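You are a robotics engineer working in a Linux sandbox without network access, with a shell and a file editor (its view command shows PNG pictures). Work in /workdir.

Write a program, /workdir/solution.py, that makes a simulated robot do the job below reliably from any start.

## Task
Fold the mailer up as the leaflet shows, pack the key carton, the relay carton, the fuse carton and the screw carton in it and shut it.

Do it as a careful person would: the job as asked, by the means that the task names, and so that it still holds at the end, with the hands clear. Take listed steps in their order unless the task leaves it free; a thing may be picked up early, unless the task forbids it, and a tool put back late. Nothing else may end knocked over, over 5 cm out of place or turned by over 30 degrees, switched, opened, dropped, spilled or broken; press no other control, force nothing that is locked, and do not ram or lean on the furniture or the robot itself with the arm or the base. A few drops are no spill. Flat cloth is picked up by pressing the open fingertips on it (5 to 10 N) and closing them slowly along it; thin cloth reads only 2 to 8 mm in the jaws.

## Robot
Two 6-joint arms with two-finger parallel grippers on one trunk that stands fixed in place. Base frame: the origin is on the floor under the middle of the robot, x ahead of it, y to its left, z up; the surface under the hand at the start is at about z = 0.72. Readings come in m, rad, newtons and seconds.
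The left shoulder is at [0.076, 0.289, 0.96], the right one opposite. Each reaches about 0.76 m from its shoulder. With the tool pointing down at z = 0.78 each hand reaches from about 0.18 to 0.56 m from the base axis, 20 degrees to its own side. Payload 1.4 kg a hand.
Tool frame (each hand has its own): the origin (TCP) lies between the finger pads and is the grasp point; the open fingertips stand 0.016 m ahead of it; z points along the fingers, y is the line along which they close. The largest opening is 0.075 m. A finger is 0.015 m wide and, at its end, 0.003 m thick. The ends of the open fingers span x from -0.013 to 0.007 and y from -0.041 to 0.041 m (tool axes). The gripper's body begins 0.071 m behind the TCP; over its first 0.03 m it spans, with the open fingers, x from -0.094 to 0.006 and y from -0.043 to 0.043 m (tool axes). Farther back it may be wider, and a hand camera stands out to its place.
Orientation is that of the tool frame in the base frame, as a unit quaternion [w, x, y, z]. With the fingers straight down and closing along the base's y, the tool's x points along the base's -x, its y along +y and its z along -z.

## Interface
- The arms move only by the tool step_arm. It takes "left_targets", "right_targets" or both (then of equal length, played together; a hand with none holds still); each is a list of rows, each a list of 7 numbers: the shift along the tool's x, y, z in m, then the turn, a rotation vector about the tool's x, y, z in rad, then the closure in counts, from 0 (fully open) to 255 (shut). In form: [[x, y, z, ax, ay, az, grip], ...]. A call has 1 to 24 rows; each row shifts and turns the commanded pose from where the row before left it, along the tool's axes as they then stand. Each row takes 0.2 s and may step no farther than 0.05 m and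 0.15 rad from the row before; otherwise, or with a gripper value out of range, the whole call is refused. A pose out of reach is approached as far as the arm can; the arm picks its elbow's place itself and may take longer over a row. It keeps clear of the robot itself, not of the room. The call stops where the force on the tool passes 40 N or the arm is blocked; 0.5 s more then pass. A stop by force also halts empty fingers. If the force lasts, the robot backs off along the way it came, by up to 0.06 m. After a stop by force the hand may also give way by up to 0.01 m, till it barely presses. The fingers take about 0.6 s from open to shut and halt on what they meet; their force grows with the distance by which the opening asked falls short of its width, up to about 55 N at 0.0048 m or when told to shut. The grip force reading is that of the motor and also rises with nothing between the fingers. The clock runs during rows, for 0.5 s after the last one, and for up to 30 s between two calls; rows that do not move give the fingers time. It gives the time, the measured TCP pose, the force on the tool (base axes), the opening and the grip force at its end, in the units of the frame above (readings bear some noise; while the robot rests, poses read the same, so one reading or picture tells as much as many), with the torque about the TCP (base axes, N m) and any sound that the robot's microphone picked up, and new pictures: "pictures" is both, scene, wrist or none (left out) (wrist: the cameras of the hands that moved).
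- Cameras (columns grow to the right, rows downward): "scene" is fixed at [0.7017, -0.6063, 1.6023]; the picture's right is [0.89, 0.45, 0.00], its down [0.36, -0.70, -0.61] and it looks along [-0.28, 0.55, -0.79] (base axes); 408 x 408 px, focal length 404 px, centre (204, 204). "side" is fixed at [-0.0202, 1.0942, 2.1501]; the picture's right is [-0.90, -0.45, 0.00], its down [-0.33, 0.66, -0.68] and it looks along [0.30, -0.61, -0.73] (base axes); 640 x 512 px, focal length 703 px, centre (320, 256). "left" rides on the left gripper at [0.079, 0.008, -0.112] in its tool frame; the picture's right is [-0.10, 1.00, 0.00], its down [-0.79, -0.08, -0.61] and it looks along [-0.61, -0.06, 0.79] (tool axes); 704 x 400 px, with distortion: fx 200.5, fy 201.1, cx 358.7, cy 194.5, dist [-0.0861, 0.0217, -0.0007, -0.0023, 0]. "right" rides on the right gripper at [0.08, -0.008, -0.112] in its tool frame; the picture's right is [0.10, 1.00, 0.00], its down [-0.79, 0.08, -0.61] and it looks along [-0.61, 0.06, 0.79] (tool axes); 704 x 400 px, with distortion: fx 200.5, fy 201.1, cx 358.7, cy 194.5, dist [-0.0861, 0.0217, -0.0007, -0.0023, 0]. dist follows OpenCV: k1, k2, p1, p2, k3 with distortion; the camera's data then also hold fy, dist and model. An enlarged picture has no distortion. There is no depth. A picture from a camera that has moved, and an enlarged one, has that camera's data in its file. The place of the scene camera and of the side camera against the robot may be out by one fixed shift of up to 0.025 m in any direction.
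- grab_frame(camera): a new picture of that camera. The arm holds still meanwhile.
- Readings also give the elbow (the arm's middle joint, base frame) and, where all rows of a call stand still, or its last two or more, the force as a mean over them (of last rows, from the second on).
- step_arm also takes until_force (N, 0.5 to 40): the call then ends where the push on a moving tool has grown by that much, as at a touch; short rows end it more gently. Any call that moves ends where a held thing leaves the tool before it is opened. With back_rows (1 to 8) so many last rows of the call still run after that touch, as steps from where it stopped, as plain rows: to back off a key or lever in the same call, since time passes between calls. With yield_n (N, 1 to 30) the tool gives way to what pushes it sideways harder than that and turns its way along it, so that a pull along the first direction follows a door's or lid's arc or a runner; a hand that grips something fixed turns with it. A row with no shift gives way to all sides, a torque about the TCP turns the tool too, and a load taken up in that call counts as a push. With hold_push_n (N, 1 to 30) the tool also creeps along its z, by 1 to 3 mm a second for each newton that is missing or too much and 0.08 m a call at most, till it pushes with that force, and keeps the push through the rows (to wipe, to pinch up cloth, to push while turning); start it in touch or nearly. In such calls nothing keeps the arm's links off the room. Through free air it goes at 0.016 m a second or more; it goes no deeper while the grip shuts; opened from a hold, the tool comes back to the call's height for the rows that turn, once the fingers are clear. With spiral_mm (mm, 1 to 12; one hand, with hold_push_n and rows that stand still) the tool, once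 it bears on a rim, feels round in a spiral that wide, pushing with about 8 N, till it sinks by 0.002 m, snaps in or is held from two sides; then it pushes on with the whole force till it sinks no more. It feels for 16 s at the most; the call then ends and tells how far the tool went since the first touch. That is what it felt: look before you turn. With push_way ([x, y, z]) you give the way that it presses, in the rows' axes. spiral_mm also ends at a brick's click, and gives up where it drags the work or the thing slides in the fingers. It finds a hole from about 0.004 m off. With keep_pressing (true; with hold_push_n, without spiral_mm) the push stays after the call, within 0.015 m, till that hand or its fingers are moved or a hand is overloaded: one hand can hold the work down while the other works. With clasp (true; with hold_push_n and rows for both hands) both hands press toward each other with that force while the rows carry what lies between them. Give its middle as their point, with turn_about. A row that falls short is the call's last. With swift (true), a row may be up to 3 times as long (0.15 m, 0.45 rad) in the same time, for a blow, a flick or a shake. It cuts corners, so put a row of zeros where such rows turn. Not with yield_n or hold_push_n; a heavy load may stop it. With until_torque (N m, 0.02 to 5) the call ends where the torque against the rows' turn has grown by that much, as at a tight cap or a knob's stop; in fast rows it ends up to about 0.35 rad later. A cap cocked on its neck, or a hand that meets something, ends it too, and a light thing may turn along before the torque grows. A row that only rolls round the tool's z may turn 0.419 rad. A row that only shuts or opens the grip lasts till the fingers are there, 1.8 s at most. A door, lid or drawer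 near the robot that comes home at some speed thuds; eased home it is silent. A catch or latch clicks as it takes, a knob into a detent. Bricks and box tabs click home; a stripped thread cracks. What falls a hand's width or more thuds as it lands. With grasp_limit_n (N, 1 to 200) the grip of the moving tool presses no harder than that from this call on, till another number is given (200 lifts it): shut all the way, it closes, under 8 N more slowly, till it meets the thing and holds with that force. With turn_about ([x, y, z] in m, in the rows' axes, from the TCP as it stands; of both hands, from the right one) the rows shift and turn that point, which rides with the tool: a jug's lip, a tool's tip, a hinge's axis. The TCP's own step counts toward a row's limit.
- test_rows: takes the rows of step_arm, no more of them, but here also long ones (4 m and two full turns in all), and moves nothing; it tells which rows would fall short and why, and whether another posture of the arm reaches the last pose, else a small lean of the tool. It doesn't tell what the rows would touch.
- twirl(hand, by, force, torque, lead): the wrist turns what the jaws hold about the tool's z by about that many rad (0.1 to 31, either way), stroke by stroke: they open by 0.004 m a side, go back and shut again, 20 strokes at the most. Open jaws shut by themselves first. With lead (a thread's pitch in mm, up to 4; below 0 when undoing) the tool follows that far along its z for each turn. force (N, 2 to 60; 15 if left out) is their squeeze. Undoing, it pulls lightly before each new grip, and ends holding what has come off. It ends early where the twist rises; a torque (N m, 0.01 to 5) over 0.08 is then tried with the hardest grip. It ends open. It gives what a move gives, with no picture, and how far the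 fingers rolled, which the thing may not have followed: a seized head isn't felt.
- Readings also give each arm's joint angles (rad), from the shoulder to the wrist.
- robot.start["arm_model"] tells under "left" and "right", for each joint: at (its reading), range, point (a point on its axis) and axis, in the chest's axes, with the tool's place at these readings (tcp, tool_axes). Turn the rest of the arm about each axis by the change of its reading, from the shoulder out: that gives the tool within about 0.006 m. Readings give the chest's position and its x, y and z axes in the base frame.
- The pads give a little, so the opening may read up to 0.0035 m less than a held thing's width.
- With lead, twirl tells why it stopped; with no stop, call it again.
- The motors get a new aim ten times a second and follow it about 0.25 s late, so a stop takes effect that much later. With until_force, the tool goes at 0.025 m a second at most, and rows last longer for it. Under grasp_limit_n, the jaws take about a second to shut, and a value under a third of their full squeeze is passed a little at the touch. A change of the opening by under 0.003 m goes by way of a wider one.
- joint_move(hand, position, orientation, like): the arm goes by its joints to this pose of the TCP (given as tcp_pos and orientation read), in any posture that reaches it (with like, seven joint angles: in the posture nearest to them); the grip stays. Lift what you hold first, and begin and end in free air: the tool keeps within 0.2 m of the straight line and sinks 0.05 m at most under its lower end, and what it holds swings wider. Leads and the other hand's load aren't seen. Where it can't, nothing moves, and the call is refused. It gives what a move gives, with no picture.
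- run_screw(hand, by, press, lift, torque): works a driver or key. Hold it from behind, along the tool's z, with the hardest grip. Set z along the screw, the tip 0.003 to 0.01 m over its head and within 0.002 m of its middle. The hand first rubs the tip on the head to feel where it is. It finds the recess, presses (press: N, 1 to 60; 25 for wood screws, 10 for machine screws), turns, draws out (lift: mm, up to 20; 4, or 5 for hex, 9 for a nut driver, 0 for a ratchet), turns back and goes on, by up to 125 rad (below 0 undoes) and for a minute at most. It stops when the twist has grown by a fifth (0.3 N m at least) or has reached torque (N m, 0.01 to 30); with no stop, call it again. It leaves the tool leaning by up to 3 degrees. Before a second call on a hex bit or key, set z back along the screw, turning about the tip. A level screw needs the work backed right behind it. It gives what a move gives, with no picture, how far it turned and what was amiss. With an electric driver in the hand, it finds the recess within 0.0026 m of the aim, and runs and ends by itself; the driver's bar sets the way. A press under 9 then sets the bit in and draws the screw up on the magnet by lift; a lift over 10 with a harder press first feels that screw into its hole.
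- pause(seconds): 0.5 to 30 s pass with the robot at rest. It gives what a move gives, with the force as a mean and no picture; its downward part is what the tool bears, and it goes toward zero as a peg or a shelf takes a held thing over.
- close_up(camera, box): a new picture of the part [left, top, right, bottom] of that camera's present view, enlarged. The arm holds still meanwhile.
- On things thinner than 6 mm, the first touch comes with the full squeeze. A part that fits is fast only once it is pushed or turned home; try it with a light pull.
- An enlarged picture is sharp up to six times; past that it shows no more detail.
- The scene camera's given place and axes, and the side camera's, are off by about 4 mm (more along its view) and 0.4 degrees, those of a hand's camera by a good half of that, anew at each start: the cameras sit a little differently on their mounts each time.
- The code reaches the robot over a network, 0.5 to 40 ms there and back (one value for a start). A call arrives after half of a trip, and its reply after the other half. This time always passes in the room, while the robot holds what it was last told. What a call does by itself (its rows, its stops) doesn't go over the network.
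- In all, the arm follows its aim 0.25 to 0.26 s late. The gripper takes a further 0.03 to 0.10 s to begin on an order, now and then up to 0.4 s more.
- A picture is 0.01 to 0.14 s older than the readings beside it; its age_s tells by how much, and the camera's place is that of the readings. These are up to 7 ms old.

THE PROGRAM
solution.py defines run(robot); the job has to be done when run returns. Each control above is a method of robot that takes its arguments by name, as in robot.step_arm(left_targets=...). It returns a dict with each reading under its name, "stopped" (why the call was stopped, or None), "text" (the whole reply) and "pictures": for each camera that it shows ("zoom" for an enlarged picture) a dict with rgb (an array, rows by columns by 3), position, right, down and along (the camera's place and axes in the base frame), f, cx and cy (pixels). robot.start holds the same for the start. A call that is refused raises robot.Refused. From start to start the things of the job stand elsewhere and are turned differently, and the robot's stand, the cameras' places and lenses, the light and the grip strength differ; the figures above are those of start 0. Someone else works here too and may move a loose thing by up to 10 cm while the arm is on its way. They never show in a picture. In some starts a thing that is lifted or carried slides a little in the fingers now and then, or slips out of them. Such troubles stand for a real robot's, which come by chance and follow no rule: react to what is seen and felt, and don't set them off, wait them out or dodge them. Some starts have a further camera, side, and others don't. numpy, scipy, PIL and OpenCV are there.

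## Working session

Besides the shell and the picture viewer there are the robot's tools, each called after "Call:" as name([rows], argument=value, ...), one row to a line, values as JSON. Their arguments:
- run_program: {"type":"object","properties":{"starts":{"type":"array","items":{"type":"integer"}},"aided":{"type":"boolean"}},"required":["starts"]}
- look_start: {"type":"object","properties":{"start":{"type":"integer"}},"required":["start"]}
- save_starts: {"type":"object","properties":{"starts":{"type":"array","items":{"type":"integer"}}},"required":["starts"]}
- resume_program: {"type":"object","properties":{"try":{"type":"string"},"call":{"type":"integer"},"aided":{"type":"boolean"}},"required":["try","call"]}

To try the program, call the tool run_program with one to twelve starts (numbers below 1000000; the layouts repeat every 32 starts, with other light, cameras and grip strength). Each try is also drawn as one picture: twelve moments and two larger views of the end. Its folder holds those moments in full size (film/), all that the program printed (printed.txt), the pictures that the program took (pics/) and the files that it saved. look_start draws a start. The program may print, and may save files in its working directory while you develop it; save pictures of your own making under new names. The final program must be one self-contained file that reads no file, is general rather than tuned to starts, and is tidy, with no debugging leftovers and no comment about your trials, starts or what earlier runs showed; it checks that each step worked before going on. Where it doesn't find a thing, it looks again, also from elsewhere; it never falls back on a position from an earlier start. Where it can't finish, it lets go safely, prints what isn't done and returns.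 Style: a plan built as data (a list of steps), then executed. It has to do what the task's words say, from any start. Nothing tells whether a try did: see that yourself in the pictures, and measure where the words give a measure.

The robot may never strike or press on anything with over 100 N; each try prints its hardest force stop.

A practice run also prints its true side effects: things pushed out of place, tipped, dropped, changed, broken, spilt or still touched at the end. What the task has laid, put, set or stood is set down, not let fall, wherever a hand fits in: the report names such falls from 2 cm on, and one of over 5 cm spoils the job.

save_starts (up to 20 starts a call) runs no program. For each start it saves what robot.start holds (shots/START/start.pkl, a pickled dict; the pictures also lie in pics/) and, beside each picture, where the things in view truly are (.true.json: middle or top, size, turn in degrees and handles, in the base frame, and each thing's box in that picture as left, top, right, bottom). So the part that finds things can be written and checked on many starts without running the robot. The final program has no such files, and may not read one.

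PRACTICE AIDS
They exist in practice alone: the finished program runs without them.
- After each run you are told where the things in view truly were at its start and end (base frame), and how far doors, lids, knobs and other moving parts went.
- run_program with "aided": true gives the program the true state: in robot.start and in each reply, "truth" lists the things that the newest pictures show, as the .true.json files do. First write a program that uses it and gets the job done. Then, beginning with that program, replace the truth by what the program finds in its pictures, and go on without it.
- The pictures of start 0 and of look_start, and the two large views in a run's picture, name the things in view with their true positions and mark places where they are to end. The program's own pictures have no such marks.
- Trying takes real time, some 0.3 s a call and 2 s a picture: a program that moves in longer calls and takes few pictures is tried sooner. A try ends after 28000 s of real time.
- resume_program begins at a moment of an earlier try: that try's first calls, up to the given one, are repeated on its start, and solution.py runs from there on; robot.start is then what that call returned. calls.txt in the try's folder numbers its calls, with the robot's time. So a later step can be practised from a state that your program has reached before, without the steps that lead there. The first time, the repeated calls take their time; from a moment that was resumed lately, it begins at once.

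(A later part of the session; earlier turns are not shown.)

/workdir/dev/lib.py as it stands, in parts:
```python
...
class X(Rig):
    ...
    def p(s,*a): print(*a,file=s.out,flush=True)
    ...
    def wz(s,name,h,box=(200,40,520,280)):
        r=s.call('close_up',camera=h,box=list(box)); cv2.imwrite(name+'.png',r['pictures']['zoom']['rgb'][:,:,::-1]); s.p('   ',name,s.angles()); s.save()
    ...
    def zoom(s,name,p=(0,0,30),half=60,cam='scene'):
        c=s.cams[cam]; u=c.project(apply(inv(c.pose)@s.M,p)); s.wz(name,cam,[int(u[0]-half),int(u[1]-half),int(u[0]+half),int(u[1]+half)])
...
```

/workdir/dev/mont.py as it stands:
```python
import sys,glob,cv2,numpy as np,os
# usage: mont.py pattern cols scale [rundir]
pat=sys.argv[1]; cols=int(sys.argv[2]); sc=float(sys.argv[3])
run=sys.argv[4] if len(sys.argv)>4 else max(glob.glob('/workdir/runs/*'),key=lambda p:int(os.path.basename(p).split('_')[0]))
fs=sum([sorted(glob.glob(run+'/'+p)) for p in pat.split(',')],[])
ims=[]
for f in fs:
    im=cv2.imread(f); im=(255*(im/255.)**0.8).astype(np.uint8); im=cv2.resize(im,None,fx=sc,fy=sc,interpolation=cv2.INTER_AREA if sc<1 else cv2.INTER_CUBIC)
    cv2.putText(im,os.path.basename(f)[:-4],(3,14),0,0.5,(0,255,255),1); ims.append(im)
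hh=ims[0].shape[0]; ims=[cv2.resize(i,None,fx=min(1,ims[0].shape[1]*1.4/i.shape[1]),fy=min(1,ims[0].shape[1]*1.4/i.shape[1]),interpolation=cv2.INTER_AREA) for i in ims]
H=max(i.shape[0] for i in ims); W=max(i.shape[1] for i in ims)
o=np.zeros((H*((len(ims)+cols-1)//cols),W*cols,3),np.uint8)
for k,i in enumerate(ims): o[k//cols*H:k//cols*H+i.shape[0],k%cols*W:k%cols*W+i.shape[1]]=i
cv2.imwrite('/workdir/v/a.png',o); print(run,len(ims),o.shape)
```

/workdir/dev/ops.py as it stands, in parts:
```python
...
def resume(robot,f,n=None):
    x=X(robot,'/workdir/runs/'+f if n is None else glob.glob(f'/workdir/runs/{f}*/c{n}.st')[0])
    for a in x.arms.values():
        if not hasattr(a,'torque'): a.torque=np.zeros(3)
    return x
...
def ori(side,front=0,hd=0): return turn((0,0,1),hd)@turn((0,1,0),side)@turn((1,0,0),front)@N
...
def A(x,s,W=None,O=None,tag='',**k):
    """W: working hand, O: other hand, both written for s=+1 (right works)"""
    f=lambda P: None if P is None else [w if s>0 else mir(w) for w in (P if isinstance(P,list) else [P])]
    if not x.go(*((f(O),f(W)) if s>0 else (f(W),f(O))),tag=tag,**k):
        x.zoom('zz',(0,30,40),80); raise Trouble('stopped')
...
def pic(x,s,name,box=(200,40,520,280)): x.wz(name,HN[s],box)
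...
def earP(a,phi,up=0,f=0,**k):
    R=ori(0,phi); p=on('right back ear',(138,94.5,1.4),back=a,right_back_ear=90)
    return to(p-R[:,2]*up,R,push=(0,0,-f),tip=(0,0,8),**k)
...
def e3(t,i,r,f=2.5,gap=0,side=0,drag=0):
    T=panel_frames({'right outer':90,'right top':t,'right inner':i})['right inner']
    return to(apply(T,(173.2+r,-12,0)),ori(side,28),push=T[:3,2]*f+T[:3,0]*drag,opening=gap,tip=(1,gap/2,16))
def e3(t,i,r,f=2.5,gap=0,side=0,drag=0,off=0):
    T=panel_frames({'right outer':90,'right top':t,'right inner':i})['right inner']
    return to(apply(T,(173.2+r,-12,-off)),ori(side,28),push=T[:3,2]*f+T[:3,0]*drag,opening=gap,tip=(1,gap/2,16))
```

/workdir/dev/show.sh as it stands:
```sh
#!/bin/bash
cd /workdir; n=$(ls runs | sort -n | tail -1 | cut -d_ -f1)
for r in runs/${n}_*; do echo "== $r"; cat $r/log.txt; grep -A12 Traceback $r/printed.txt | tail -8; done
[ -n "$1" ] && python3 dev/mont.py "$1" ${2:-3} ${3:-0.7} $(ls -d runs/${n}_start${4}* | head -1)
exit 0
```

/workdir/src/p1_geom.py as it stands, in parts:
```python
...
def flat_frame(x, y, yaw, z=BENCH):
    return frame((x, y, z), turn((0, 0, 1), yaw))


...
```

```bash
cd /workdir; dev/show.sh 'z*.png' 4 0.55
```

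```text
== runs/040_start28
#162 down R[104,-15,86] e[0,-3,0] F[0,0,1] 
    z0 lbe=90 lfe=86 rbe=88 rfe=89 riw=15 row=88 rwt=5 M[-3,-1,2],-0,0
#164 45 R[81,-19,80] e[-7,-7,1] F[2,0,7] 
    z1 lbe=90 lfe=86 rbe=113 rfe=142 riw=21 row=101 rwt=13 M[-3,-2,1],-0,0
#166 turn L[-97,18,39] e[3,-6,4] F[1,0,9] gap2.1 
#167 press L[-99,18,38] e[1,-5,4] F[0,-1,13] gap2.1 
    z2 lbe=90 lfe=86 rbe=108 rfe=98 riw=23 rlw=8 row=91 rwt=44 M[-3,-2,1],-0,0
#169 90 R[85,-20,68] e[3,-8,7] F[8,-8,25] 
    z3 lbe=90 lfe=86 rbe=115 rfe=99 riw=46 rlw=8 row=91 rwt=47 M[-3,-2,1],-0,0
#171 150 R[55,-19,82] e[0,0,0] F[2,-1,6] STOP row 6 (right hand): the force on the tool passed its limit at 42 N (the reading
    zz lbe=90 lfe=86 rbe=110 rfe=98 riw=39 rlw=8 row=91 rwt=47 M[-4,-2,1],-0,0
  File "solution.py", line 9, in run
    A(x,s,[e3(90,30,22,5,15,12,2),e3(90,45,32,4,30,5,2),e3(90,60,42,3,30,0,2)],speed=4,tag='150'); pic(x,s,'z4')
    ~^^^^^^^^^^^^^^^^^^^^^^^^^^^^^^^^^^^^^^^^^^^^^^^^^^^^^^^^^^^^^^^^^^^^^^^^^^^^^^^^^^^^^^^^^^^^
  File "/workdir/dev/ops.py", line 42, in A
    x.zoom('zz',(0,30,40),80); raise Trouble('stopped')
                               ^^^^^^^^^^^^^^^^^^^^^^^^
lib.Trouble: stopped
runs/040_start28 5 (448, 1548, 3)
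```

View /workdir/v/a.png

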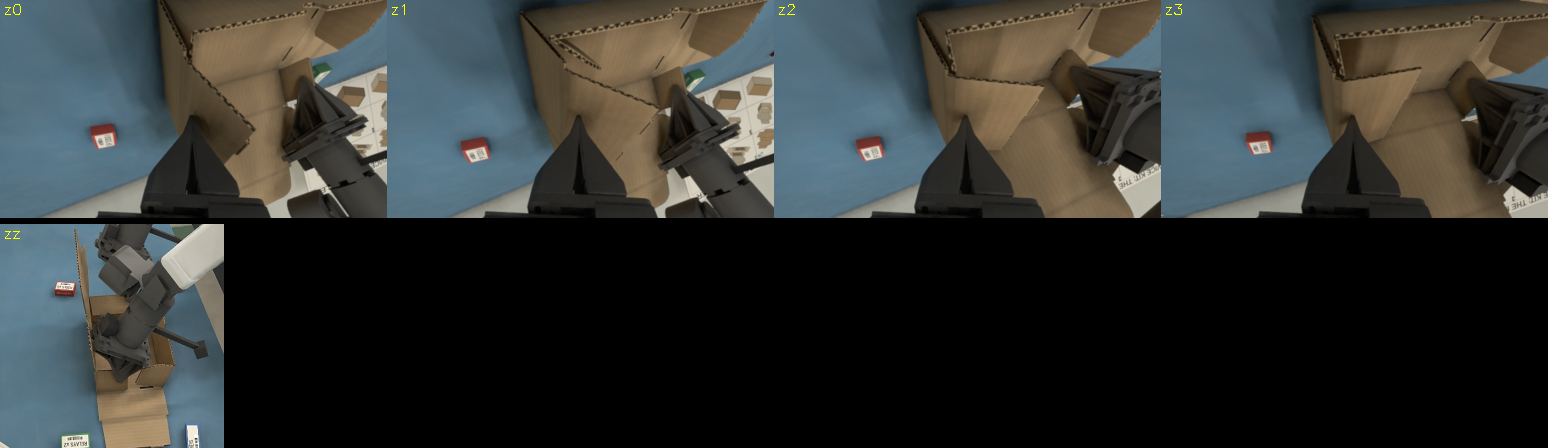

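```bash
cd /workdir; cat > solution.py <<'E'
import sys; sys.path.insert(0,'/workdir/dev')
from ops import *
def run(robot):
    x=resume(robot,'038',174); s=1
    x.zoom('z0',(95,58,60),20); x.zoom('z1',(95,-58,60),20); x.wz('z2','right',(320,110,400,210))
    A(x,-1,earP(90,32,0,0,opening=30),tag='open',wait=3)
    A(x,-1,[earP(90,32,70),to((-20,10,110),ori(25,25))],tag='away',wait=1)
    x.wz('z3','left'); x.zoom('z4',(95,58,60),20)
    x.p({k:v['now'] for k,v in x.th.items() if 'now' in v})
    x.p(x.cams.keys())
E
```

```text
(no output)
```

Call:
resume_program(try="038_start28", call=174, aided=true)

```text
start 28: the program ran to its end; ended at 332 s after 7 calls; force stops 0; side effects: kit box right side is still touched; kit box right inner is still touched; kit box lid is still touched; picture: runs/041_start28/film.png
truly, at the start (base frame, m): mailer middle [0.373, -0.12, 0.721], turned -91.0 degrees; key carton middle [0.305, 0.154, 0.728], turned -101.0 degrees; mailer inside top [0.377, -0.12, 0.723], turned -91.0 degrees; relay carton middle [0.5, 0.094, 0.73], turned -6.0 degrees; fuse carton middle [0.466, -0.332, 0.728], turned -17.0 degrees; screw carton middle [0.334, -0.416, 0.728], turned -169.0 degrees; mailer left front ear middle [0.283, 0.009, 0.721], turned to -0.0 degrees (shut 90.0, open 0.0); mailer left outer wall middle [0.375, 0.015, 0.721], turned to 0.0 degrees (shut 90.0, open 0.0); mailer left wall top middle [0.376, 0.05, 0.721], turned to 0.0 degrees (shut 90.0, open 0.0); mailer right front ear middle [0.28, -0.246, 0.721], turned to -0.0 degrees (shut 90.0, open 0.0); mailer front wall middle [0.28, -0.119, 0.721], turned to 0.0 degrees (shut 90.0, open 0.0); mailer right outer wall middle [0.371,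 -0.255, 0.721], turned to 0.0 degrees (shut 90.0, open 0.0); mailer left inner wall middle [0.376, 0.084, 0.721], turned to 0.0 degrees (shut 90.0, open 0.0); mailer right wall top middle [0.371, -0.29, 0.721], turned to 0.0 degrees (shut 90.0, open 0.0); mailer right inner wall middle [0.37, -0.324, 0.721], turned to 0.0 degrees (shut 90.0, open 0.0); mailer right back ear middle [0.463, -0.249, 0.721], turned to 0.0 degrees (shut 90.0, open 0.0)
truly, at the end (base frame, m): mailer middle [0.377, -0.121, 0.722], turned -94.0 degrees; key carton middle [0.305, 0.154, 0.728], turned -101.0 degrees; mailer inside top [0.381, -0.121, 0.723], turned -94.0 degrees; relay carton middle [0.5, 0.094, 0.73], turned -6.0 degrees; fuse carton middle [0.466, -0.332, 0.728], turned -17.0 degrees; screw carton middle [0.334, -0.416, 0.728], turned -169.0 degrees; mailer right front ear middle [0.332, -0.218, 0.755], turned to 89.9 degrees (shut 90.0, open 0.0); mailer right inner wall middle [0.371, -0.217, 0.757], turned to 122.3 degrees (shut 90.0, open 0.0); mailer right outer wall middle [0.37, -0.223, 0.753], turned to 90.4 degrees (shut 90.0, open 0.0); mailer right wall top middle [0.37, -0.22, 0.786], turned to 57.1 degrees (shut 90.0, open 0.0); mailer right back ear middle [0.404, -0.222, 0.751], turned to 89.9 degrees (shut 90.0, open 0.0); mailer lid middle [0.441, -0.125, 0.844], turned to -4.3 degrees (shut 90.0, open 0.0); mailer back wall middle [0.438, -0.124, 0.753], turned to 90.6 degrees (shut 90.0, open 0.0); mailer front wall middle [0.311, -0.116, 0.753], turned to 81.9 degrees (shut 90.0, open 0.0); mailer right lid wing middle [0.431, -0.239, 0.845], turned to 8.7 degrees (shut 90.0, open 0.0); mailer tuck flap middle [0.448, -0.125, 0.932], turned to -1.0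 degrees (shut 90.0, open 0.0)
truly, parts that move: mailer left front ear turns from 90 (shut) to 0 (open) degrees: -0 at the start, -0 to 85.6 on the way, 85.6 at the end; mailer left outer wall turns from 90 (shut) to 0 (open) degrees: 0 at the start, 0 to 0.5 on the way, 0.5 at the end; mailer left wall top turns from 90 (shut) to 0 (open) degrees: 0 at the start, 0 to 0 on the way, -0 at the end; mailer right front ear turns from 90 (shut) to 0 (open) degrees: -0 at the start, -0 to 90.9 on the way, 89.9 at the end; mailer front wall turns from 90 (shut) to 0 (open) degrees: 0 at the start, 0 to 81.9 on the way, 81.9 at the end; mailer right outer wall turns from 90 (shut) to 0 (open) degrees: 0 at the start, 0 to 90.5 on the way, 90.4 at the end; mailer left inner wall turns from 90 (shut) to 0 (open) degrees: 0 at the start, 0 to 0 on the way, 0 at the end; mailer right wall top turns from 90 (shut) to 0 (open) degrees: 0 at the start, 0 to 57.1 on the way, 57.1 at the end
```

```bash
cd /workdir; dev/show.sh 'z*.png' 3 1
```

```text
== runs/041_start28
    z0 lbe=90 lfe=86 rbe=90 rfe=90 riw=124 row=90 rwt=55 M[-4,-1,1],-0,0
    z1 lbe=90 lfe=86 rbe=90 rfe=90 riw=124 row=90 rwt=55 M[-4,-1,1],-0,0
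    z2 lbe=90 lfe=86 rbe=90 rfe=90 riw=124 row=90 rwt=55 M[-4,-1,1],-0,0
#178 open L[-106,12,25] e[-6,-11,-9] F[0,0,0] 
#179 away L[17,7,107] e[-3,-3,-3] F[-2,-1,0] 
    z3 B=91 F=82 lid=-4 rbe=90 rfe=90 riw=122 rlw=9 row=90 rwt=57 tuck=-1 M[-4,0,2],-0,0
    z4 B=91 F=82 lid=-4 rbe=90 rfe=90 riw=122 rlw=9 row=90 rwt=57 tuck=-1 M[-4,0,2],-0,0
{'mailer left front ear': 85.6, 'mailer left outer wall': 0.5, 'mailer left wall top': -0.0, 'mailer right front ear': 89.9, 'mailer front wall': 81.9, 'mailer right outer wall': 90.4, 'mailer left inner wall': 0.0, 'mailer right wall top': 57.1, 'mailer right inner wall': 122.3, 'mailer right back ear': 89.9, 'mailer left back ear': 89.2, 'mailer back wall': 90.6, 'mailer left lid wing': 0.0, 'mailer right lid wing': 8.7, 'mailer lid': -4.3, 'mailer tuck flap': -1.0}
dict_keys(['scene', 'side'])
runs/041_start28 5 (816, 1713, 3)
```

View /workdir/v/a.png

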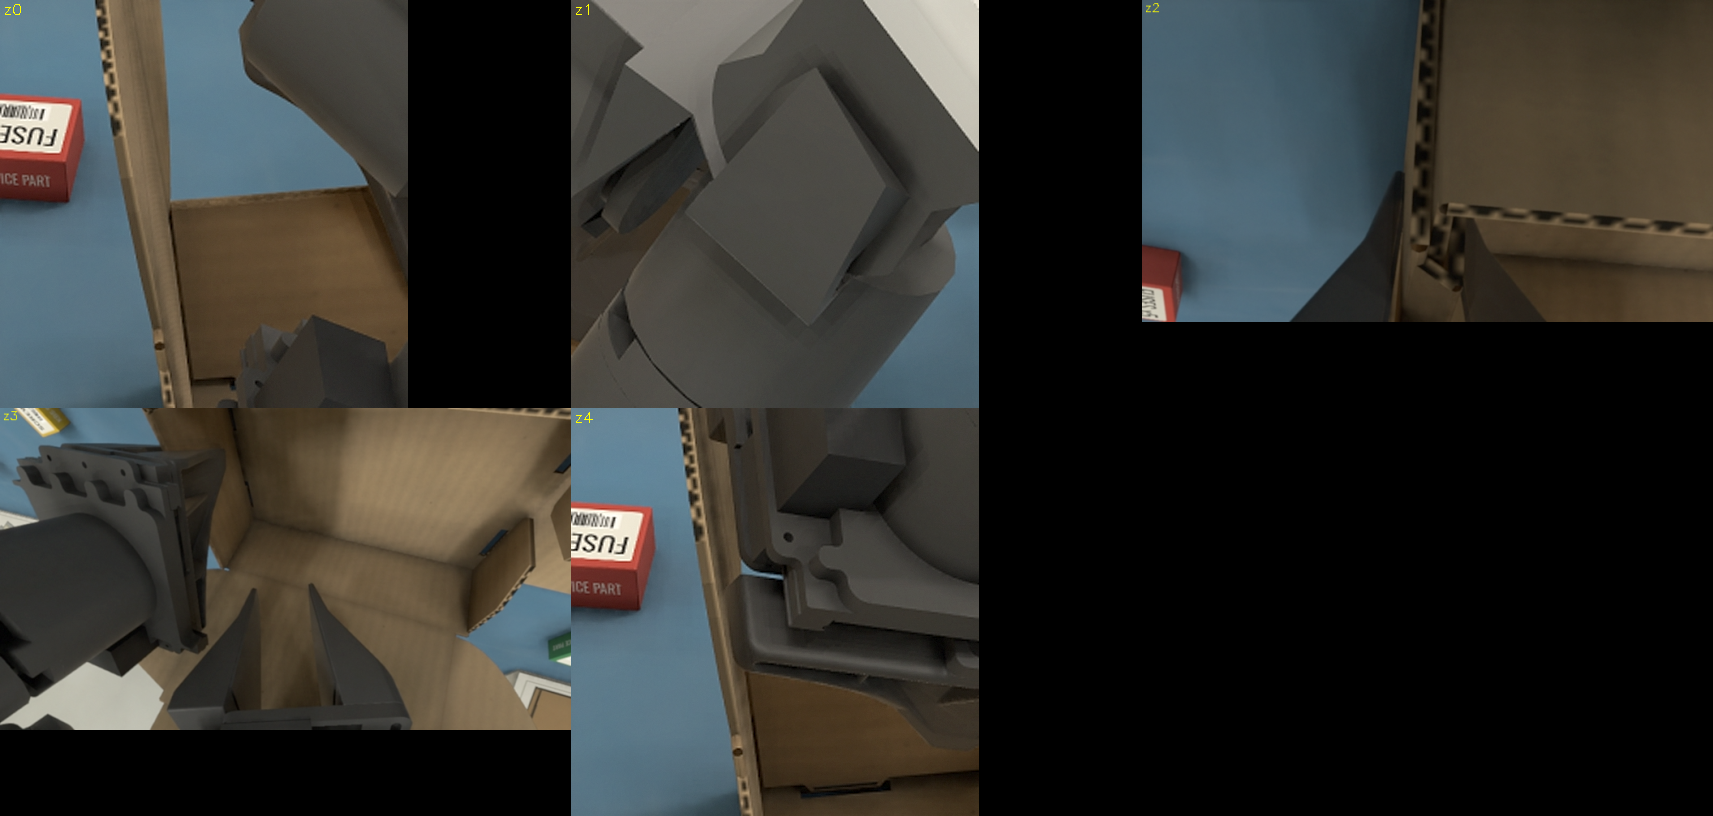

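```bash
cd /workdir; cat > solution.py <<'E'
import sys; sys.path.insert(0,'/workdir/dev')
from ops import *
def run(robot):
    x=resume(robot,'041',181); s=1; x.M=x.M@flat_frame(-2,0,0,0)
    A(x,-1,[to((30,-85,110),ori(10,0,-30),opening=0,tip=TIP),to((30,-85,45),speed=15),to((30,-68,45),push=(0,2,0),speed=4)],tag='front',wait=1)
    A(x,s,[e3(80,92,44,3,20,0,0)],speed=4,tag='loose',wait=2); pic(x,s,'z0')
    A(x,-1,[to((30,-63,45),push=(0,6,0),speed=4)],tag='front',wait=2);  pic(x,-1,'z1')
    A(x,s,[e3(85,75,30,3,28,0,0),e3(90,75,38,3,25,0,4),e3(90,82,46,3,18,0,6)],speed=4,tag='172',wait=2); pic(x,s,'z2')
    A(x,s,[e3(90,90,50,0,0,0,6)],speed=4,tag='180',wait=3); pic(x,s,'z3')
    A(x,s,[e3(90,90,46,0,30,0,0)|dict(tip=(1,-4,16))],speed=4,tag='open',wait=3); pic(x,s,'z4')
E
```

```text
(no output)
```

Call:
resume_program(try="041_start28", call=181, aided=true)

```text
start 28: the program ran to its end; ended at 345 s after 11 calls; force stops 0; side effects: kit box right side is still touched; kit box right inner is still touched; kit box front is still touched; picture: runs/042_start28/film.png
truly, at the start (base frame, m): mailer middle [0.373, -0.12, 0.721], turned -91.0 degrees; key carton middle [0.305, 0.154, 0.728], turned -101.0 degrees; mailer inside top [0.377, -0.12, 0.723], turned -91.0 degrees; relay carton middle [0.5, 0.094, 0.73], turned -6.0 degrees; fuse carton middle [0.466, -0.332, 0.728], turned -17.0 degrees; screw carton middle [0.334, -0.416, 0.728], turned -169.0 degrees; mailer left front ear middle [0.283, 0.009, 0.721], turned to -0.0 degrees (shut 90.0, open 0.0); mailer left outer wall middle [0.375, 0.015, 0.721], turned to 0.0 degrees (shut 90.0, open 0.0); mailer left wall top middle [0.376, 0.05, 0.721], turned to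 0.0 degrees (shut 90.0, open 0.0); mailer right front ear middle [0.28, -0.246, 0.721], turned to -0.0 degrees (shut 90.0, open 0.0); mailer front wall middle [0.28, -0.119, 0.721], turned to 0.0 degrees (shut 90.0, open 0.0); mailer right outer wall middle [0.371, -0.255, 0.721], turned to 0.0 degrees (shut 90.0, open 0.0); mailer left inner wall middle [0.376, 0.084, 0.721], turned to 0.0 degrees (shut 90.0, open 0.0); mailer right wall top middle [0.371, -0.29, 0.721], turned to 0.0 degrees (shut 90.0, open 0.0); mailer right inner wall middle [0.37, -0.324, 0.721], turned to 0.0 degrees (shut 90.0, open 0.0); mailer right back ear middle [0.463, -0.249, 0.721], turned to 0.0 degrees (shut 90.0, open 0.0)
truly, at the end (base frame, m): mailer middle [0.409, -0.145, 0.723], turned -106.0 degrees; key carton middle [0.305, 0.154, 0.728], turned -101.0 degrees; mailer inside top [0.412, -0.146, 0.724], turned -106.0 degrees; relay carton middle [0.536, 0.098, 0.73], turned 25.0 degrees; fuse carton middle [0.466, -0.332, 0.728], turned -17.0 degrees; screw carton middle [0.334, -0.416, 0.728], turned -169.0 degrees; mailer right front ear middle [0.348, -0.231, 0.755], turned to 90.2 degrees (shut 90.0, open 0.0); mailer right inner wall middle [0.384, -0.23, 0.762], turned to 115.7 degrees (shut 90.0, open 0.0); mailer right outer wall middle [0.38, -0.244, 0.756], turned to 90.4 degrees (shut 90.0, open 0.0); mailer right wall top middle [0.381, -0.241, 0.79], turned to 45.5 degrees (shut 90.0, open 0.0); mailer front wall middle [0.349, -0.128, 0.754], turned to 88.8 degrees (shut 90.0, open 0.0); mailer right back ear middle [0.419, -0.251, 0.758], turned to 90.8 degrees (shut 90.0, open 0.0); mailer left front ear middle [0.403, -0.037, 0.752], turned to 85.3 degrees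 (shut 90.0, open 0.0); mailer back wall middle [0.472, -0.163, 0.754], turned to 81.3 degrees (shut 90.0, open 0.0); mailer left back ear middle [0.474, -0.059, 0.756], turned to 88.8 degrees (shut 90.0, open 0.0); mailer left outer wall middle [0.446, -0.016, 0.722], turned to 0.8 degrees (shut 90.0, open 0.0)
truly, parts that move: mailer left front ear turns from 90 (shut) to 0 (open) degrees: -0 at the start, -0 to 85.6 on the way, 85.3 at the end; mailer left outer wall turns from 90 (shut) to 0 (open) degrees: 0 at the start, 0 to 0.8 on the way, 0.8 at the end; mailer left wall top turns from 90 (shut) to 0 (open) degrees: 0 at the start, 0 to 0 on the way, -0 at the end; mailer right front ear turns from 90 (shut) to 0 (open) degrees: -0 at the start, -0 to 90.2 on the way, 90.2 at the end; mailer front wall turns from 90 (shut) to 0 (open) degrees: 0 at the start, 0 to 91.4 on the way, 88.8 at the end; mailer right outer wall turns from 90 (shut) to 0 (open) degrees: 0 at the start, 0 to 90.5 on the way, 90.4 at the end; mailer left inner wall turns from 90 (shut) to 0 (open) degrees: 0 at the start, 0 to 0 on the way, 0 at the end; mailer right wall top turns from 90 (shut) to 0 (open) degrees: 0 at the start, 0 to 58 on the way, 45.5 at the end
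```

```bash
cd /workdir; dev/show.sh 'z*.png' 3 0.7
```

```text
== runs/042_start28
#182 front L[-33,-85,52] e[-3,-17,7] F[-2,-6,4] 
#183 loose R[96,-13,24] e[7,-1,2] F[-2,1,-1] 
    z0 B=82 F=91 lbe=89 lfe=86 rbe=90 rfe=90 riw=119 rlw=13 row=90 rwt=52 M[4,4,1],-2,0
#185 front L[-26,-33,53] e[4,30,8] F[-1,-2,1] 
    z1 B=82 F=91 lbe=89 lfe=86 rbe=90 rfe=90 riw=121 rlw=13 row=90 rwt=50 M[18,28,2],-14,0
#187 172 R[105,-18,14] e[17,-6,-5] F[3,0,8] 
    z2 B=82 F=91 lbe=89 lfe=85 rbe=90 rfe=90 riw=123 rlw=13 row=90 rwt=55 M[24,29,1],-16,0
#189 180 R[110,-7,15] e[15,5,1] F[5,3,2] gap9.1 
    z3 B=82 F=91 lbe=89 lfe=85 rbe=90 rfe=90 riw=122 rlw=13 row=90 rwt=58 M[17,35,4],-10,3
#191 open R[108,-10,19] e[13,2,1] F[3,2,-2] 
    z4 B=81 F=89 lbe=89 lfe=85 low=1 rbe=91 rfe=90 riw=116 row=90 rwt=46 M[20,34,3],-12,1
runs/042_start28 5 (556, 1479, 3)
```

View /workdir/v/a.png

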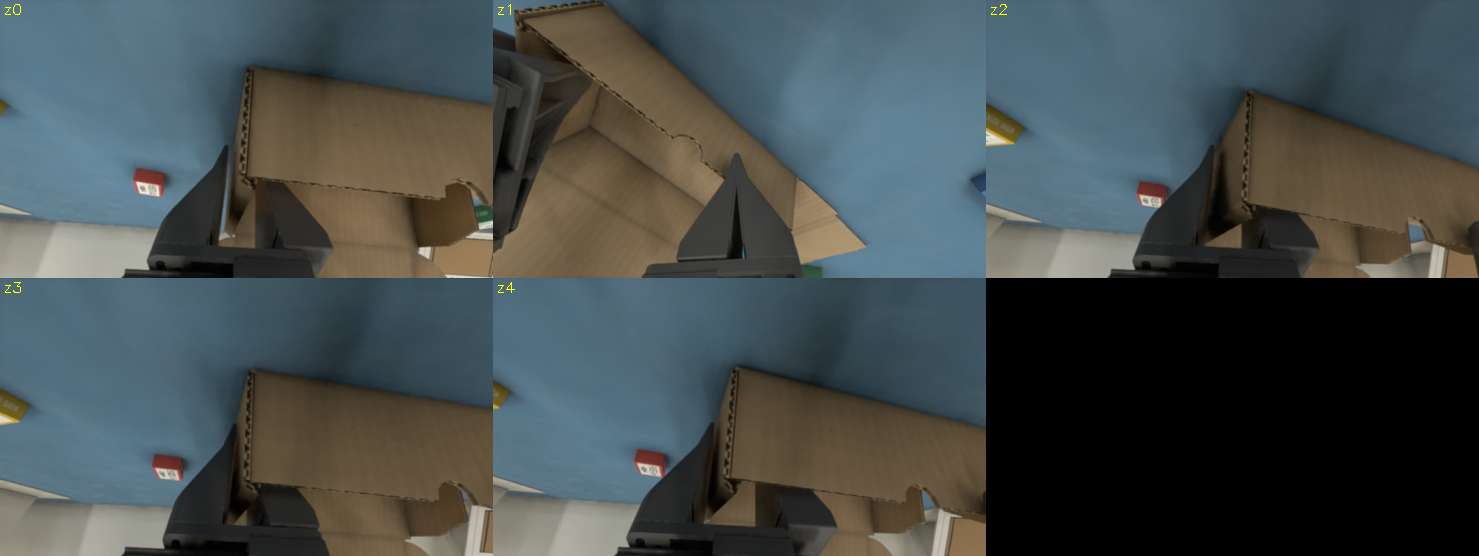

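```bash
cd /workdir; for n in 019 020 021 027 028 029 030 031 032 033 034 035 036 037; do echo "#### $n"; cat runs/${n}_start28/solution.py | grep -v '^import\|^from\|^def run'; done | cut -c1-330
```

```text
#### 019
    x=X(robot,'/workdir/runs/018_start28/s2.st')
    for a in x.arms.values(): a.torque=np.zeros(3)
    p=(40,-50)
    x.go(R=to((*p,3),push=(0,0,-5),opening=75),tag='open',wait=3,grasp_limit_n=200)
    x.go(R=to((*p,50)),tag='up')
    x.go(to((-65,25,40),leaning(32,15,90),opening=0),to((60,-134,30),leaning(10,90,180),tip=(1,37.5,16)),tag='pre')
    x.go([to((-65,25,8),speed=10),to((-65,25,2),push=(0,0,-2),speed=3),to((-65,25,2),push=(0,0,-16))],[to((60,-132,3),speed=8)],tag='hold')
    x.wz('z00','right')
    def arc(a,r=63,below=8,f=0): return to((60,-61.5-r*cos(a),r*sin(a)-below),push=(0,f*cos(a),-f*sin(a)))
    x.go(R=[arc(10,f=4),arc(20,f=4),arc(35,f=2,below=10),arc(50,below=14)],speed=5,tag='arc'); x.wz('z01','right')
    def face(a,r=48): return to((60,-61.5-r*cos(a)-1.4*sin(a),1.4+r*sin(a)-1.4*cos(a)))
    for k,a in enumerate((70,90,120,150,170)):
        x.go(R=[face(b) for b in range(max(a-60,50),a+1,10)],speed=8,tag=f'to{a}'); x.wz(f'z1{k}a','right')
        x.go(R=[face(b) for b in range(a,max(a-81,0),-20)],speed=15,tag='back'); x.wz(f'z1{k}b','right')
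    x.call('pause',seconds=30); x.wz('z2','right')
    x.save('s3')
#### 020
    x=X(robot,'/workdir/runs/018_start28/s2.st')
    for a in x.arms.values(): a.torque=np.zeros(3)
    p=(40,-50); R=lambda t: leaning(t,90,180); D=(0,0,-20)
    x.go(R=to((*p,3),push=(0,0,-5),opening=75),tag='open',wait=3,grasp_limit_n=200)
    x.go(R=to((*p,20),R(1),tip=(1,-39,16)),tag='up')
    x.go(R=[to((*p,8),speed=10),to((*p,2),push=(0,0,-2),speed=3),to((*p,2),push=D)],tag='low')
    x.go(R=to((*p,2),push=D,opening=0),tag='pinch',wait=1,grasp_limit_n=11)
    x.wz('z00','right')
    for k,a in enumerate((-15,-36)):
        x.go(R=to((*p,2),R(a),push=D,tip=(1,-34,16)),spin=.05,tag=f'roll{a}'); x.wz(f'z0{k+1}','right')
    x.go(R=to((*p,3),push=(0,0,-5),opening=75,tip=(1,-39,16)),tag='open',wait=3,grasp_limit_n=200)
    x.go(R=to((*p,50),R(-10)),tag='up')
    x.go(to((-65,25,40),leaning(32,15,90),opening=0),to((60,-134,40),leaning(12,90,180),tip=(1,37.5,16)),tag='pre')
    x.go([to((-65,25,8),speed=10),to((-65,25,2),push=(0,0,-2),speed=3),to((-65,25,2),push=(0,0,-20))],[to((60,-130,4),speed=8)],tag='hold')
    x.wz('z03','right'); x.save('s3')
    def arc(a,r=63,below=8,f=0): return to((60,-61.5-r*cos(a),r*sin(a)-below),push=(0,f*cos(a),-f*sin(a)))
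    x.go(R=[arc(20,f=7,below=16)],speed=5,tag='arc'); x.wz('z04','right')
    x.go(R=[arc(35,f=5,below=18),arc(50,below=18,f=2)],speed=5,tag='arc'); x.wz('z05','right')
    def face(a,r=48): return to((60,-61.5-r*cos(a)-1.4*sin(a),1.4+r*sin(a)-1.4*cos(a)))
    for k,a in enumerate((70,90,120,150,170)):
        x.go(R=[face(b) for b in range(max(a-60,50),a+1,10)],speed=8,tag=f'to{a}'); x.wz(f'z1{k}a','right')
        x.go(R=[face(b,48 if b>40 else 58) for b in range(a,max(a-81,10),-20)],speed=15,tag='back'); x.wz(f'z1{k}b','right')
    x.call('pause',seconds=30); x.wz('z2','right')
    x.save('s4')
#### 021
    x=X(robot,'/workdir/runs/020_start28/s3.st'); x.M=x.M@frame((-1,3,0))
    def arc(a,f=3.5,rad=0):
        P=np.array([-63*cos(a)+2,63*sin(a)-12]) if a<=90 else np.array([-50*cos(a)-1.4*sin(a),1.4+50*sin(a)-1.4*cos(a)])
        return to((60,-61.5+P[0],P[1]),push=(0,f*sin(a)+rad*cos(a),f*cos(a)-rad*sin(a)))
    x.go(R=[arc(15,0,5),arc(25,3,4),arc(35,3,3),arc(45,3.5,2),arc(55),arc(65)],speed=5,tag='arc'); x.wz('z04','right')
    last=65
    for k,a in enumerate((90,120,145,170)):
        x.go(R=[arc(b,4) for b in np.linspace(last,a,7)],speed=8,tag=f'to{a}'); x.wz(f'z1{k}a','right')
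        last=max(a-70,30)
        x.go(R=[arc(b,0) for b in np.linspace(a,last,5)],speed=15,tag='back'); x.wz(f'z1{k}b','right')
    x.call('pause',seconds=30); x.wz('z2','right')
    x.save('s4')
#### 027
    x=resume(robot,'021_start28/s4.st'); retruth(x); s=1
    x.go(R=[to((60,-100,49)),to((60,-100,110)),to((150,-20,140),N)],tag='away')
    A(x,s,O=unhold(x,s)+[to((-110,0,130),ori(-15))],tag='off')
    A(x,s,to((150,100,120),leaning(25,90,90)))
    pinch(x,s,(82,197),0,leaning(25,90,90),tx=6,end=-28)
    t=(1,-39,16)
    A(x,s,to((165,190,50),Rw(0),tip=t,opening=75),holdpath((-60,-25),leaning(10,0,0)),tag='hold',wait=2)
    A(x,s,[to((165,190,30)),to((160,190,0),push=(0,0,-2),speed=6)],tag='down',wait=2)
    A(x,s,[to((100,190,0),push=(-2,0,-2),speed=8)],tag='in',wait=2)
    def b(th,f=1.5,X=97): return to(on('back',(X,190,-2),back=th),Rw(th*.55,55+th/10,-20+th/5),push=(0,-f*sin(th),f*cos(th)))
    A(x,s,[b(a) for a in(10,20,30,45,60,75,90)],speed=12,tag='90'); x.zoom('z0',(0,60,60),80)
    A(x,s,[b(a,0) for a in(75,60,45,30)],speed=25,tag='back'); x.zoom('z1',(0,60,60),80)
    A(x,s,O=unhold(x,s,110)+[to((-190,0,110),ori(-25))]+holdpath((-190,0),ori(-25)),tag='rehold',wait=2)
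    x.save('s0')
    def c(th,f=2):
        gap=np.interp(th,(90,125),(75,10))
        return to(on('back',(np.interp(th,(40,90),(97,84)),190,-2),back=th),Rw(np.interp(th,(0,80,140),(0,44,10)),np.interp(th,(0,80,140),(55,63,50)),min(0,-20+th/5)),push=(0,-f*sin(th),f*cos(th)),opening=gap,tip=(1,-gap/2-1.5,16))
    A(x,s,[c(a,a/60) for a in(45,60,75,90,105,120)],speed=12,tag='120'); x.zoom('z2',(0,60,60),80)
    A(x,s,[c(a,2.5) for a in(130,140)],speed=12,tag='140'); x.zoom('z3',(0,60,60),80)
    A(x,s,[c(148,3.5)],speed=12,tag='148'); x.zoom('z4',(0,60,60),80)
    A(x,s,[c(a,0) for a in(130,115,100,85,70,58)],speed=25,tag='back'); x.zoom('z5',(0,60,60),80)
    A(x,s,to(on('back',(200,190,-2),back=58)),tag='out'); x.zoom('z6',(0,60,60),80); x.wz('z7','left')
    x.save('s1')
#### 028
    x=resume(robot,'021_start28/s4.st'); retruth(x); s=1
    x.go(R=[to((60,-100,49)),to((60,-100,110)),to((150,-20,140),N)],tag='away')
    A(x,s,O=unhold(x,s)+[to((-110,0,130),ori(-15))],tag='off')
    A(x,s,to((150,100,120),leaning(25,90,90)))
    pinch(x,s,(82,197),0,leaning(25,90,90),tx=6,end=-28)
    t=(1,-39,16)
    A(x,s,to((165,190,50),Rw(0),tip=t,opening=75),holdpath((-60,-25),leaning(10,0,0)),tag='hold',wait=2)
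    A(x,s,[to((165,190,30)),to((160,190,3),speed=6)],tag='down',wait=2); x.wz('y0','right')
    A(x,s,[to((120,190,3),speed=8),to((97,190,3),push=(-2,0,0),speed=8)],tag='in',wait=2); x.wz('y1','right')
    def b(th,f=1.5,X=97): return to(on('back',(X,190,-2),back=th),Rw(th*.55,55+th/10,-20+th/5),push=(0,-f*sin(th),f*cos(th)))
    A(x,s,[b(a) for a in(10,20,30,45,60,75,90)],speed=12,tag='90'); x.zoom('z0',(0,60,60),80)
    A(x,s,[b(a,0) for a in(75,60,45,30)],speed=25,tag='back'); x.zoom('z1',(0,60,60),80)
    A(x,s,O=unhold(x,s,110)+[to((-190,0,110),ori(-25))]+holdpath((-190,0),ori(-25)),tag='rehold',wait=2)
    def c(th,f=2):
        gap=np.interp(th,(90,125),(75,10))
        return to(on('back',(np.interp(th,(40,90),(97,84)),190,-2),back=th),Rw(np.interp(th,(0,80,140),(0,44,10)),np.interp(th,(0,80,140),(55,63,50)),min(0,-20+th/5)),push=(0,-f*sin(th),f*cos(th)),opening=gap,tip=(1,-gap/2-1.5,16))
    A(x,s,[c(a,a/60) for a in(45,60,75,90,105,120)],speed=12,tag='120'); x.zoom('z2',(0,60,60),80)
    A(x,s,[c(a,2.5) for a in(130,140)],speed=12,tag='140'); x.zoom('z3',(0,60,60),80)
    A(x,s,[c(148,3.5)],speed=12,tag='148'); x.zoom('z4',(0,60,60),80)
    A(x,s,[c(a,0) for a in(130,115,100,85,70,58)],speed=25,tag='back'); x.zoom('z5',(0,60,60),80)
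    A(x,s,to(on('back',(200,190,-2),back=58)),tag='out'); x.zoom('z6',(0,60,60),80); x.wz('z7','left')
#### 029
    x=resume(robot,'028',75); s=1
    for X_ in (150,142,135,128,115,97):
        ok=A(x,s,[to((X_,190,3),push=(-1,0,0),speed=3)],tag=f'in{X_}',wait=1)
        if X_ in(142,135,115) or not ok: x.wz(f'y{200-X_}','right',(260,100,440,220))
        if not ok: return
    def b(th,f=1.5,X=97): return to(on('back',(X,190,-2),back=th),Rw(th*.55,55+th/10,-20+th/5),push=(0,-f*sin(th),f*cos(th)))
    for a in (5,10,20,30,45,60):
        A(x,s,b(a),speed=12,tag=f'{a}'); x.zoom(f'z{a:02d}',(150,110,40),45); x.p(x.th['fuse carton']['centre'])
#### 030
    x=resume(robot,'029',96); s=1
    def b(th,f=1.5,X=97): return to(on('back',(X,190,-2),back=th),Rw(th*.55,55+th/10,-20+th/5),push=(0,-f*sin(th),f*cos(th)))
    A(x,s,[b(a) for a in(75,90)],speed=12,tag='90'); x.zoom('z0',(0,60,60),80)
    A(x,s,[b(a,0) for a in(75,60,45,35)],speed=25,tag='back'); x.zoom('z1',(0,60,60),80)
    A(x,s,O=unhold(x,s,110)+[to((-190,0,110),ori(-25))]+holdpath((-190,0),ori(-25)),tag='rehold',wait=2)
    def c(th,f=2):
        gap=np.interp(th,(90,125),(75,10))
        return to(on('back',(np.interp(th,(40,90),(97,84)),190,-2),back=th),Rw(np.interp(th,(0,80,140),(0,44,10)),np.interp(th,(0,80,140),(55,63,50)),min(0,-20+th/5)),push=(0,-f*sin(th),f*cos(th)),opening=gap,tip=(1,-gap/2-1.5,16))
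    A(x,s,[c(a,a/60) for a in(45,60,75,90,105,120)],speed=12,tag='120'); x.zoom('z2',(0,60,60),80)
    A(x,s,[c(a,2.5) for a in(130,140)],speed=12,tag='140'); x.zoom('z3',(0,60,60),80)
    A(x,s,[c(148,3.5)],speed=12,tag='148'); x.zoom('z4',(0,60,60),80)
    A(x,s,[c(a,0) for a in(130,115,100,85,70,58)],speed=25,tag='back'); x.zoom('z5',(0,60,60),80)
    A(x,s,to(on('back',(200,190,-2),back=58)),tag='out'); x.zoom('z6',(0,60,60),80); x.wz('z7','left')
#### 031
    x=resume(robot,'030',100); s=1
    A(x,s,to(on('back',(170,190,-8),back=35)),unhold(x,s,110)+[to((-170,0,110),ori(-30))]+holdpath((-170,0),ori(-30),25),tag='rehold',wait=2)
    def c(th,f=2,X=70,off=4):
        return to(on('back',(X,185,-off),back=th),Rw(np.interp(th,(40,140),(21,5)),np.interp(th,(40,140),(59,50)),np.interp(th,(40,90),(-12,0))),push=(0,-f*sin(th),f*cos(th)),opening=0,tip=(3,0,16))
    A(x,s,[c(38,0,170,25),c(38,0,170,25),c(38,0,170,25)],tag='close')
    A(x,s,[c(38,0,70,25)],speed=8,tag='behind'); x.zoom('z1',(0,60,60),80)
    A(x,s,[c(a,a/60) for a in(45,60,75,90)],speed=12,tag='90'); x.zoom('z2',(0,60,60),80)
    A(x,s,[c(a,2) for a in(105,120,135)],speed=12,tag='135'); x.zoom('z3',(0,60,60),80)
    A(x,s,[c(146,3)],speed=8,tag='146'); x.zoom('z4',(0,60,60),80)
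    A(x,s,[c(a,0) for a in(130,115,100,85,70)]+[c(62,0,70,15)],speed=25,tag='back'); x.zoom('z5',(0,60,60),80)
    A(x,s,c(62,0,190,15),tag='out'); x.zoom('z6',(0,60,60),80); x.wz('z7','left')
#### 032
    x=resume(robot,'030',98); s=1
    def b(th,f=1.5,X=97): return to(on('back',(X,190,-2),back=th),Rw(th*.55,55+th/10,min(0,-20+th/5)),push=(0,-f*sin(th),f*cos(th)))
    A(x,s,[b(a) for a in(100,110)],speed=12,tag='110'); x.zoom('z0',(0,60,60),80)
    A(x,s,[b(a,0) for a in(90,75,60,45,38)],speed=25,tag='back')
    A(x,s,to(on('back',(190,190,-8),back=38)),tag='out'); x.zoom('z1',(0,60,60),80)
    back_ear(x,s,ang(x,'back'),'z2')
    front_ear(x,s,76,'z3')
    s=-1
    x.go(L=[to(x.tip('left',x.arms['left'].aim)),to((-70,-25,110)),to((-150,0,120),ori(-20))],tag='off')
    A(x,s,O=[to((-60,-10,110))]+holdpath((-35,-5),ori(-15,10),z=110),tag='hold'); x.zoom('z4',(0,60,60),80)
    back_ear(x,s,ang(x,'back')+6,'z5')
    front_ear(x,s,72,'z6'); x.zoom('z7',(0,60,60),80)
#### 033
    x=resume(robot,'032',109); s=1; retruth(x)
    A(x,s,O=unhold(x,s,40)+holdpath((-70,-10),ori(-25,5),z=40),tag='hold')
    front_ear(x,s,78,'z3')
    s=-1
    x.go(L=[to(x.tip('left',x.arms['left'].aim)),to((-70,-10,110)),to((-150,0,120),ori(-20))],tag='off')
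    A(x,s,O=[to((-50,0,110))]+holdpath((-35,0),ori(-15,5),z=110),tag='hold'); x.zoom('z4',(0,60,60),80)
    back_ear(x,s,38,'z5')
    front_ear(x,s,72,'z6'); x.zoom('z7',(0,60,60),80)
#### 034
    x=resume(robot,'033',135); s=-1
    nudge_front(x,s,64)
    A(x,s,to((130,0,130),N),unhold(x,s,110)+[to((-160,0,110),N)],tag='off'); x.zoom('z0',(0,30,40),70)
    pinch(x,1,(161,0),0,N,end=-33)
    A(x,1,to((260,0,70),ori(50,15),opening=0,tip=TIP)); pic(x,1,'z1')
    ear_grip(x,-1,28,tag='z2'); x.zoom('z3',(0,30,40),70); pic(x,1,'z4')
    s=1
    def e1(a,r,f=1.2,P=1): 
        T=panel_frames({'right outer':a})['right outer']
        return to(apply(T,(103.2+r,-5,-3)),ori(I(a,(10,90),(50,20)),I(a,(0,60),(15,30))),push=T[:3,2]*f-T[:3,0]*P)
    A(x,s,[to((248,-5,15)),to((246,-5,2),speed=5),to((224,-5,2),push=(-1,0,0),speed=3)],tag='edge'); pic(x,s,'z5')
    A(x,s,[e1(a,r) for a,r in((8,121),(20,119),(35,117))],speed=10,tag='35'); pic(x,s,'z6')
    A(x,s,[e1(a,115) for a in(50,65,80,92)],speed=15,tag='92'); pic(x,s,'z7'); x.zoom('z8',(0,30,40),70)
#### 035
    x=resume(robot,'034',148); A(x,1,to((200,-15,120),ori(0,28)))
    ear_grip(x,-1,28,tag='z2'); x.zoom('z3',(0,30,40),70); pic(x,1,'z4')
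    s=1
    def e1(a,r,f=1.2,P=1): 
        T=panel_frames({'right outer':a})['right outer']
        return to(apply(T,(103.2+r,-5,-3)),ori(I(a,(10,90),(50,20)),I(a,(0,60),(15,30))),push=T[:3,2]*f-T[:3,0]*P)
    A(x,s,[to((255,-5,70),ori(50,15)),to((248,-5,15)),to((246,-5,2),speed=5),to((224,-5,2),push=(-1,0,0),speed=3)],tag='edge'); pic(x,s,'z5')
    A(x,s,[e1(a,r) for a,r in((8,121),(20,119),(35,117))],speed=10,tag='35'); pic(x,s,'z6')
    A(x,s,[e1(a,115) for a in(50,65,80,92)],speed=15,tag='92'); pic(x,s,'z7'); x.zoom('z8',(0,30,40),70)
#### 036
    x=resume(robot,'034',148); a=x.arms['right']
    for phi,fin in((15,90),(30,90),(45,90),(0,90),(10,180),(25,180)):
        o=f'{phi} {fin}: '
        for z in(-20,20,60,100,150):
            R=turn((0,0,1),-90)@leaning(phi,90,fin)
            T0=frame((420,-200,720+z),R)@frame(-TIP)
            v=untwist(inv(a.sent)@T0); rows=[[*(v[:3]/1e3),*v[3:],255]]
            d=R.T@np.array([-.008,0,0]); rows+=[[*map(float,d),0,0,0,255]]*23
            t=robot.test_rows(right_targets=[[float(q) for q in r] for r in rows])['text']
            m=re.search(r'row (\d+)[^;]*?: ([^;]*);',t)
            if m:
                k=int(m.group(1)); X_=420-8*(k-1); cam=apply(frame((X_,-200,720+z),R)@frame(-TIP),(80,-8,-112))
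                o+=f"z{z}: x{X_} cam{ints(cam[::2])} {m.group(2)[-12:]} | "
            else: o+=f'z{z}: ok | '
        x.p(o)
    x.p(t)
    A(x,1,to((200,-15,120),ori(0,0)))
    ear_grip(x,-1,28,tag='z2'); x.zoom('z3',(0,30,40),70); pic(x,1,'z4')
    s=1
    def e1(a,r,f=1.2,P=1): 
        T=panel_frames({'right outer':a})['right outer']
        return to(apply(T,(103.2+r,-5,-3)),ori(I(a,(10,90),(50,20)),I(a,(0,60),(15,28))),push=T[:3,2]*f-T[:3,0]*P)
    A(x,s,[to((255,-5,70),ori(50,15)),to((248,-5,15)),to((246,-5,2),speed=5),to((224,-5,2),push=(-1,0,0),speed=3)],tag='edge'); pic(x,s,'z5')
    A(x,s,[e1(a,r) for a,r in((8,121),(20,119),(35,117))],speed=10,tag='35'); pic(x,s,'z6')
    A(x,s,[e1(a,115) for a in(50,65,80,92)],speed=15,tag='92'); pic(x,s,'z7'); x.zoom('z8',(0,30,40),70)
#### 037
    x=resume(robot,'034',148); A(x,1,to((150,0,130),ori(0,10)),grasp_limit_n=200)
    ear_take(x,1,29,0); ear_turn(x,1,29,61,0); pic(x,-1,'z0')
    ear_take(x,-1,60,2); A(x,1,[earP(61,32,opening=45),earP(61,32),earP(61,32),earP(61,32,70,speed=15),to((220,-5,120))],tag='let go')
    ear_turn(x,-1,60,91,2); A(x,-1,earP(91,33,0,12),tag='press',wait=2); pic(x,1,'z1'); x.zoom('z2',(0,30,40),70)
    s=1; raise_side(x,s); pic(x,s,'z3')
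    A(x,s,[e2(a) for a in(30,45,60)],speed=10,tag='60'); pic(x,s,'z4')
    A(x,s,[e2(a,gap=g) for a,g in((63,15),(66,30),(70,45),(75,62),(80,62),(95,62))],speed=5,tag='95'); pic(x,s,'z5')
    A(x,s,[e2(a,gap=g) for a,g in((110,58),(125,52),(140,43))],speed=5,tag='140'); pic(x,s,'z6')
    A(x,s,[e2(a,gap=g) for a,g in((155,31),(170,19),(180,0))],speed=5,tag='180',wait=3); pic(x,s,'z7'); pic(x,-1,'z8')
```

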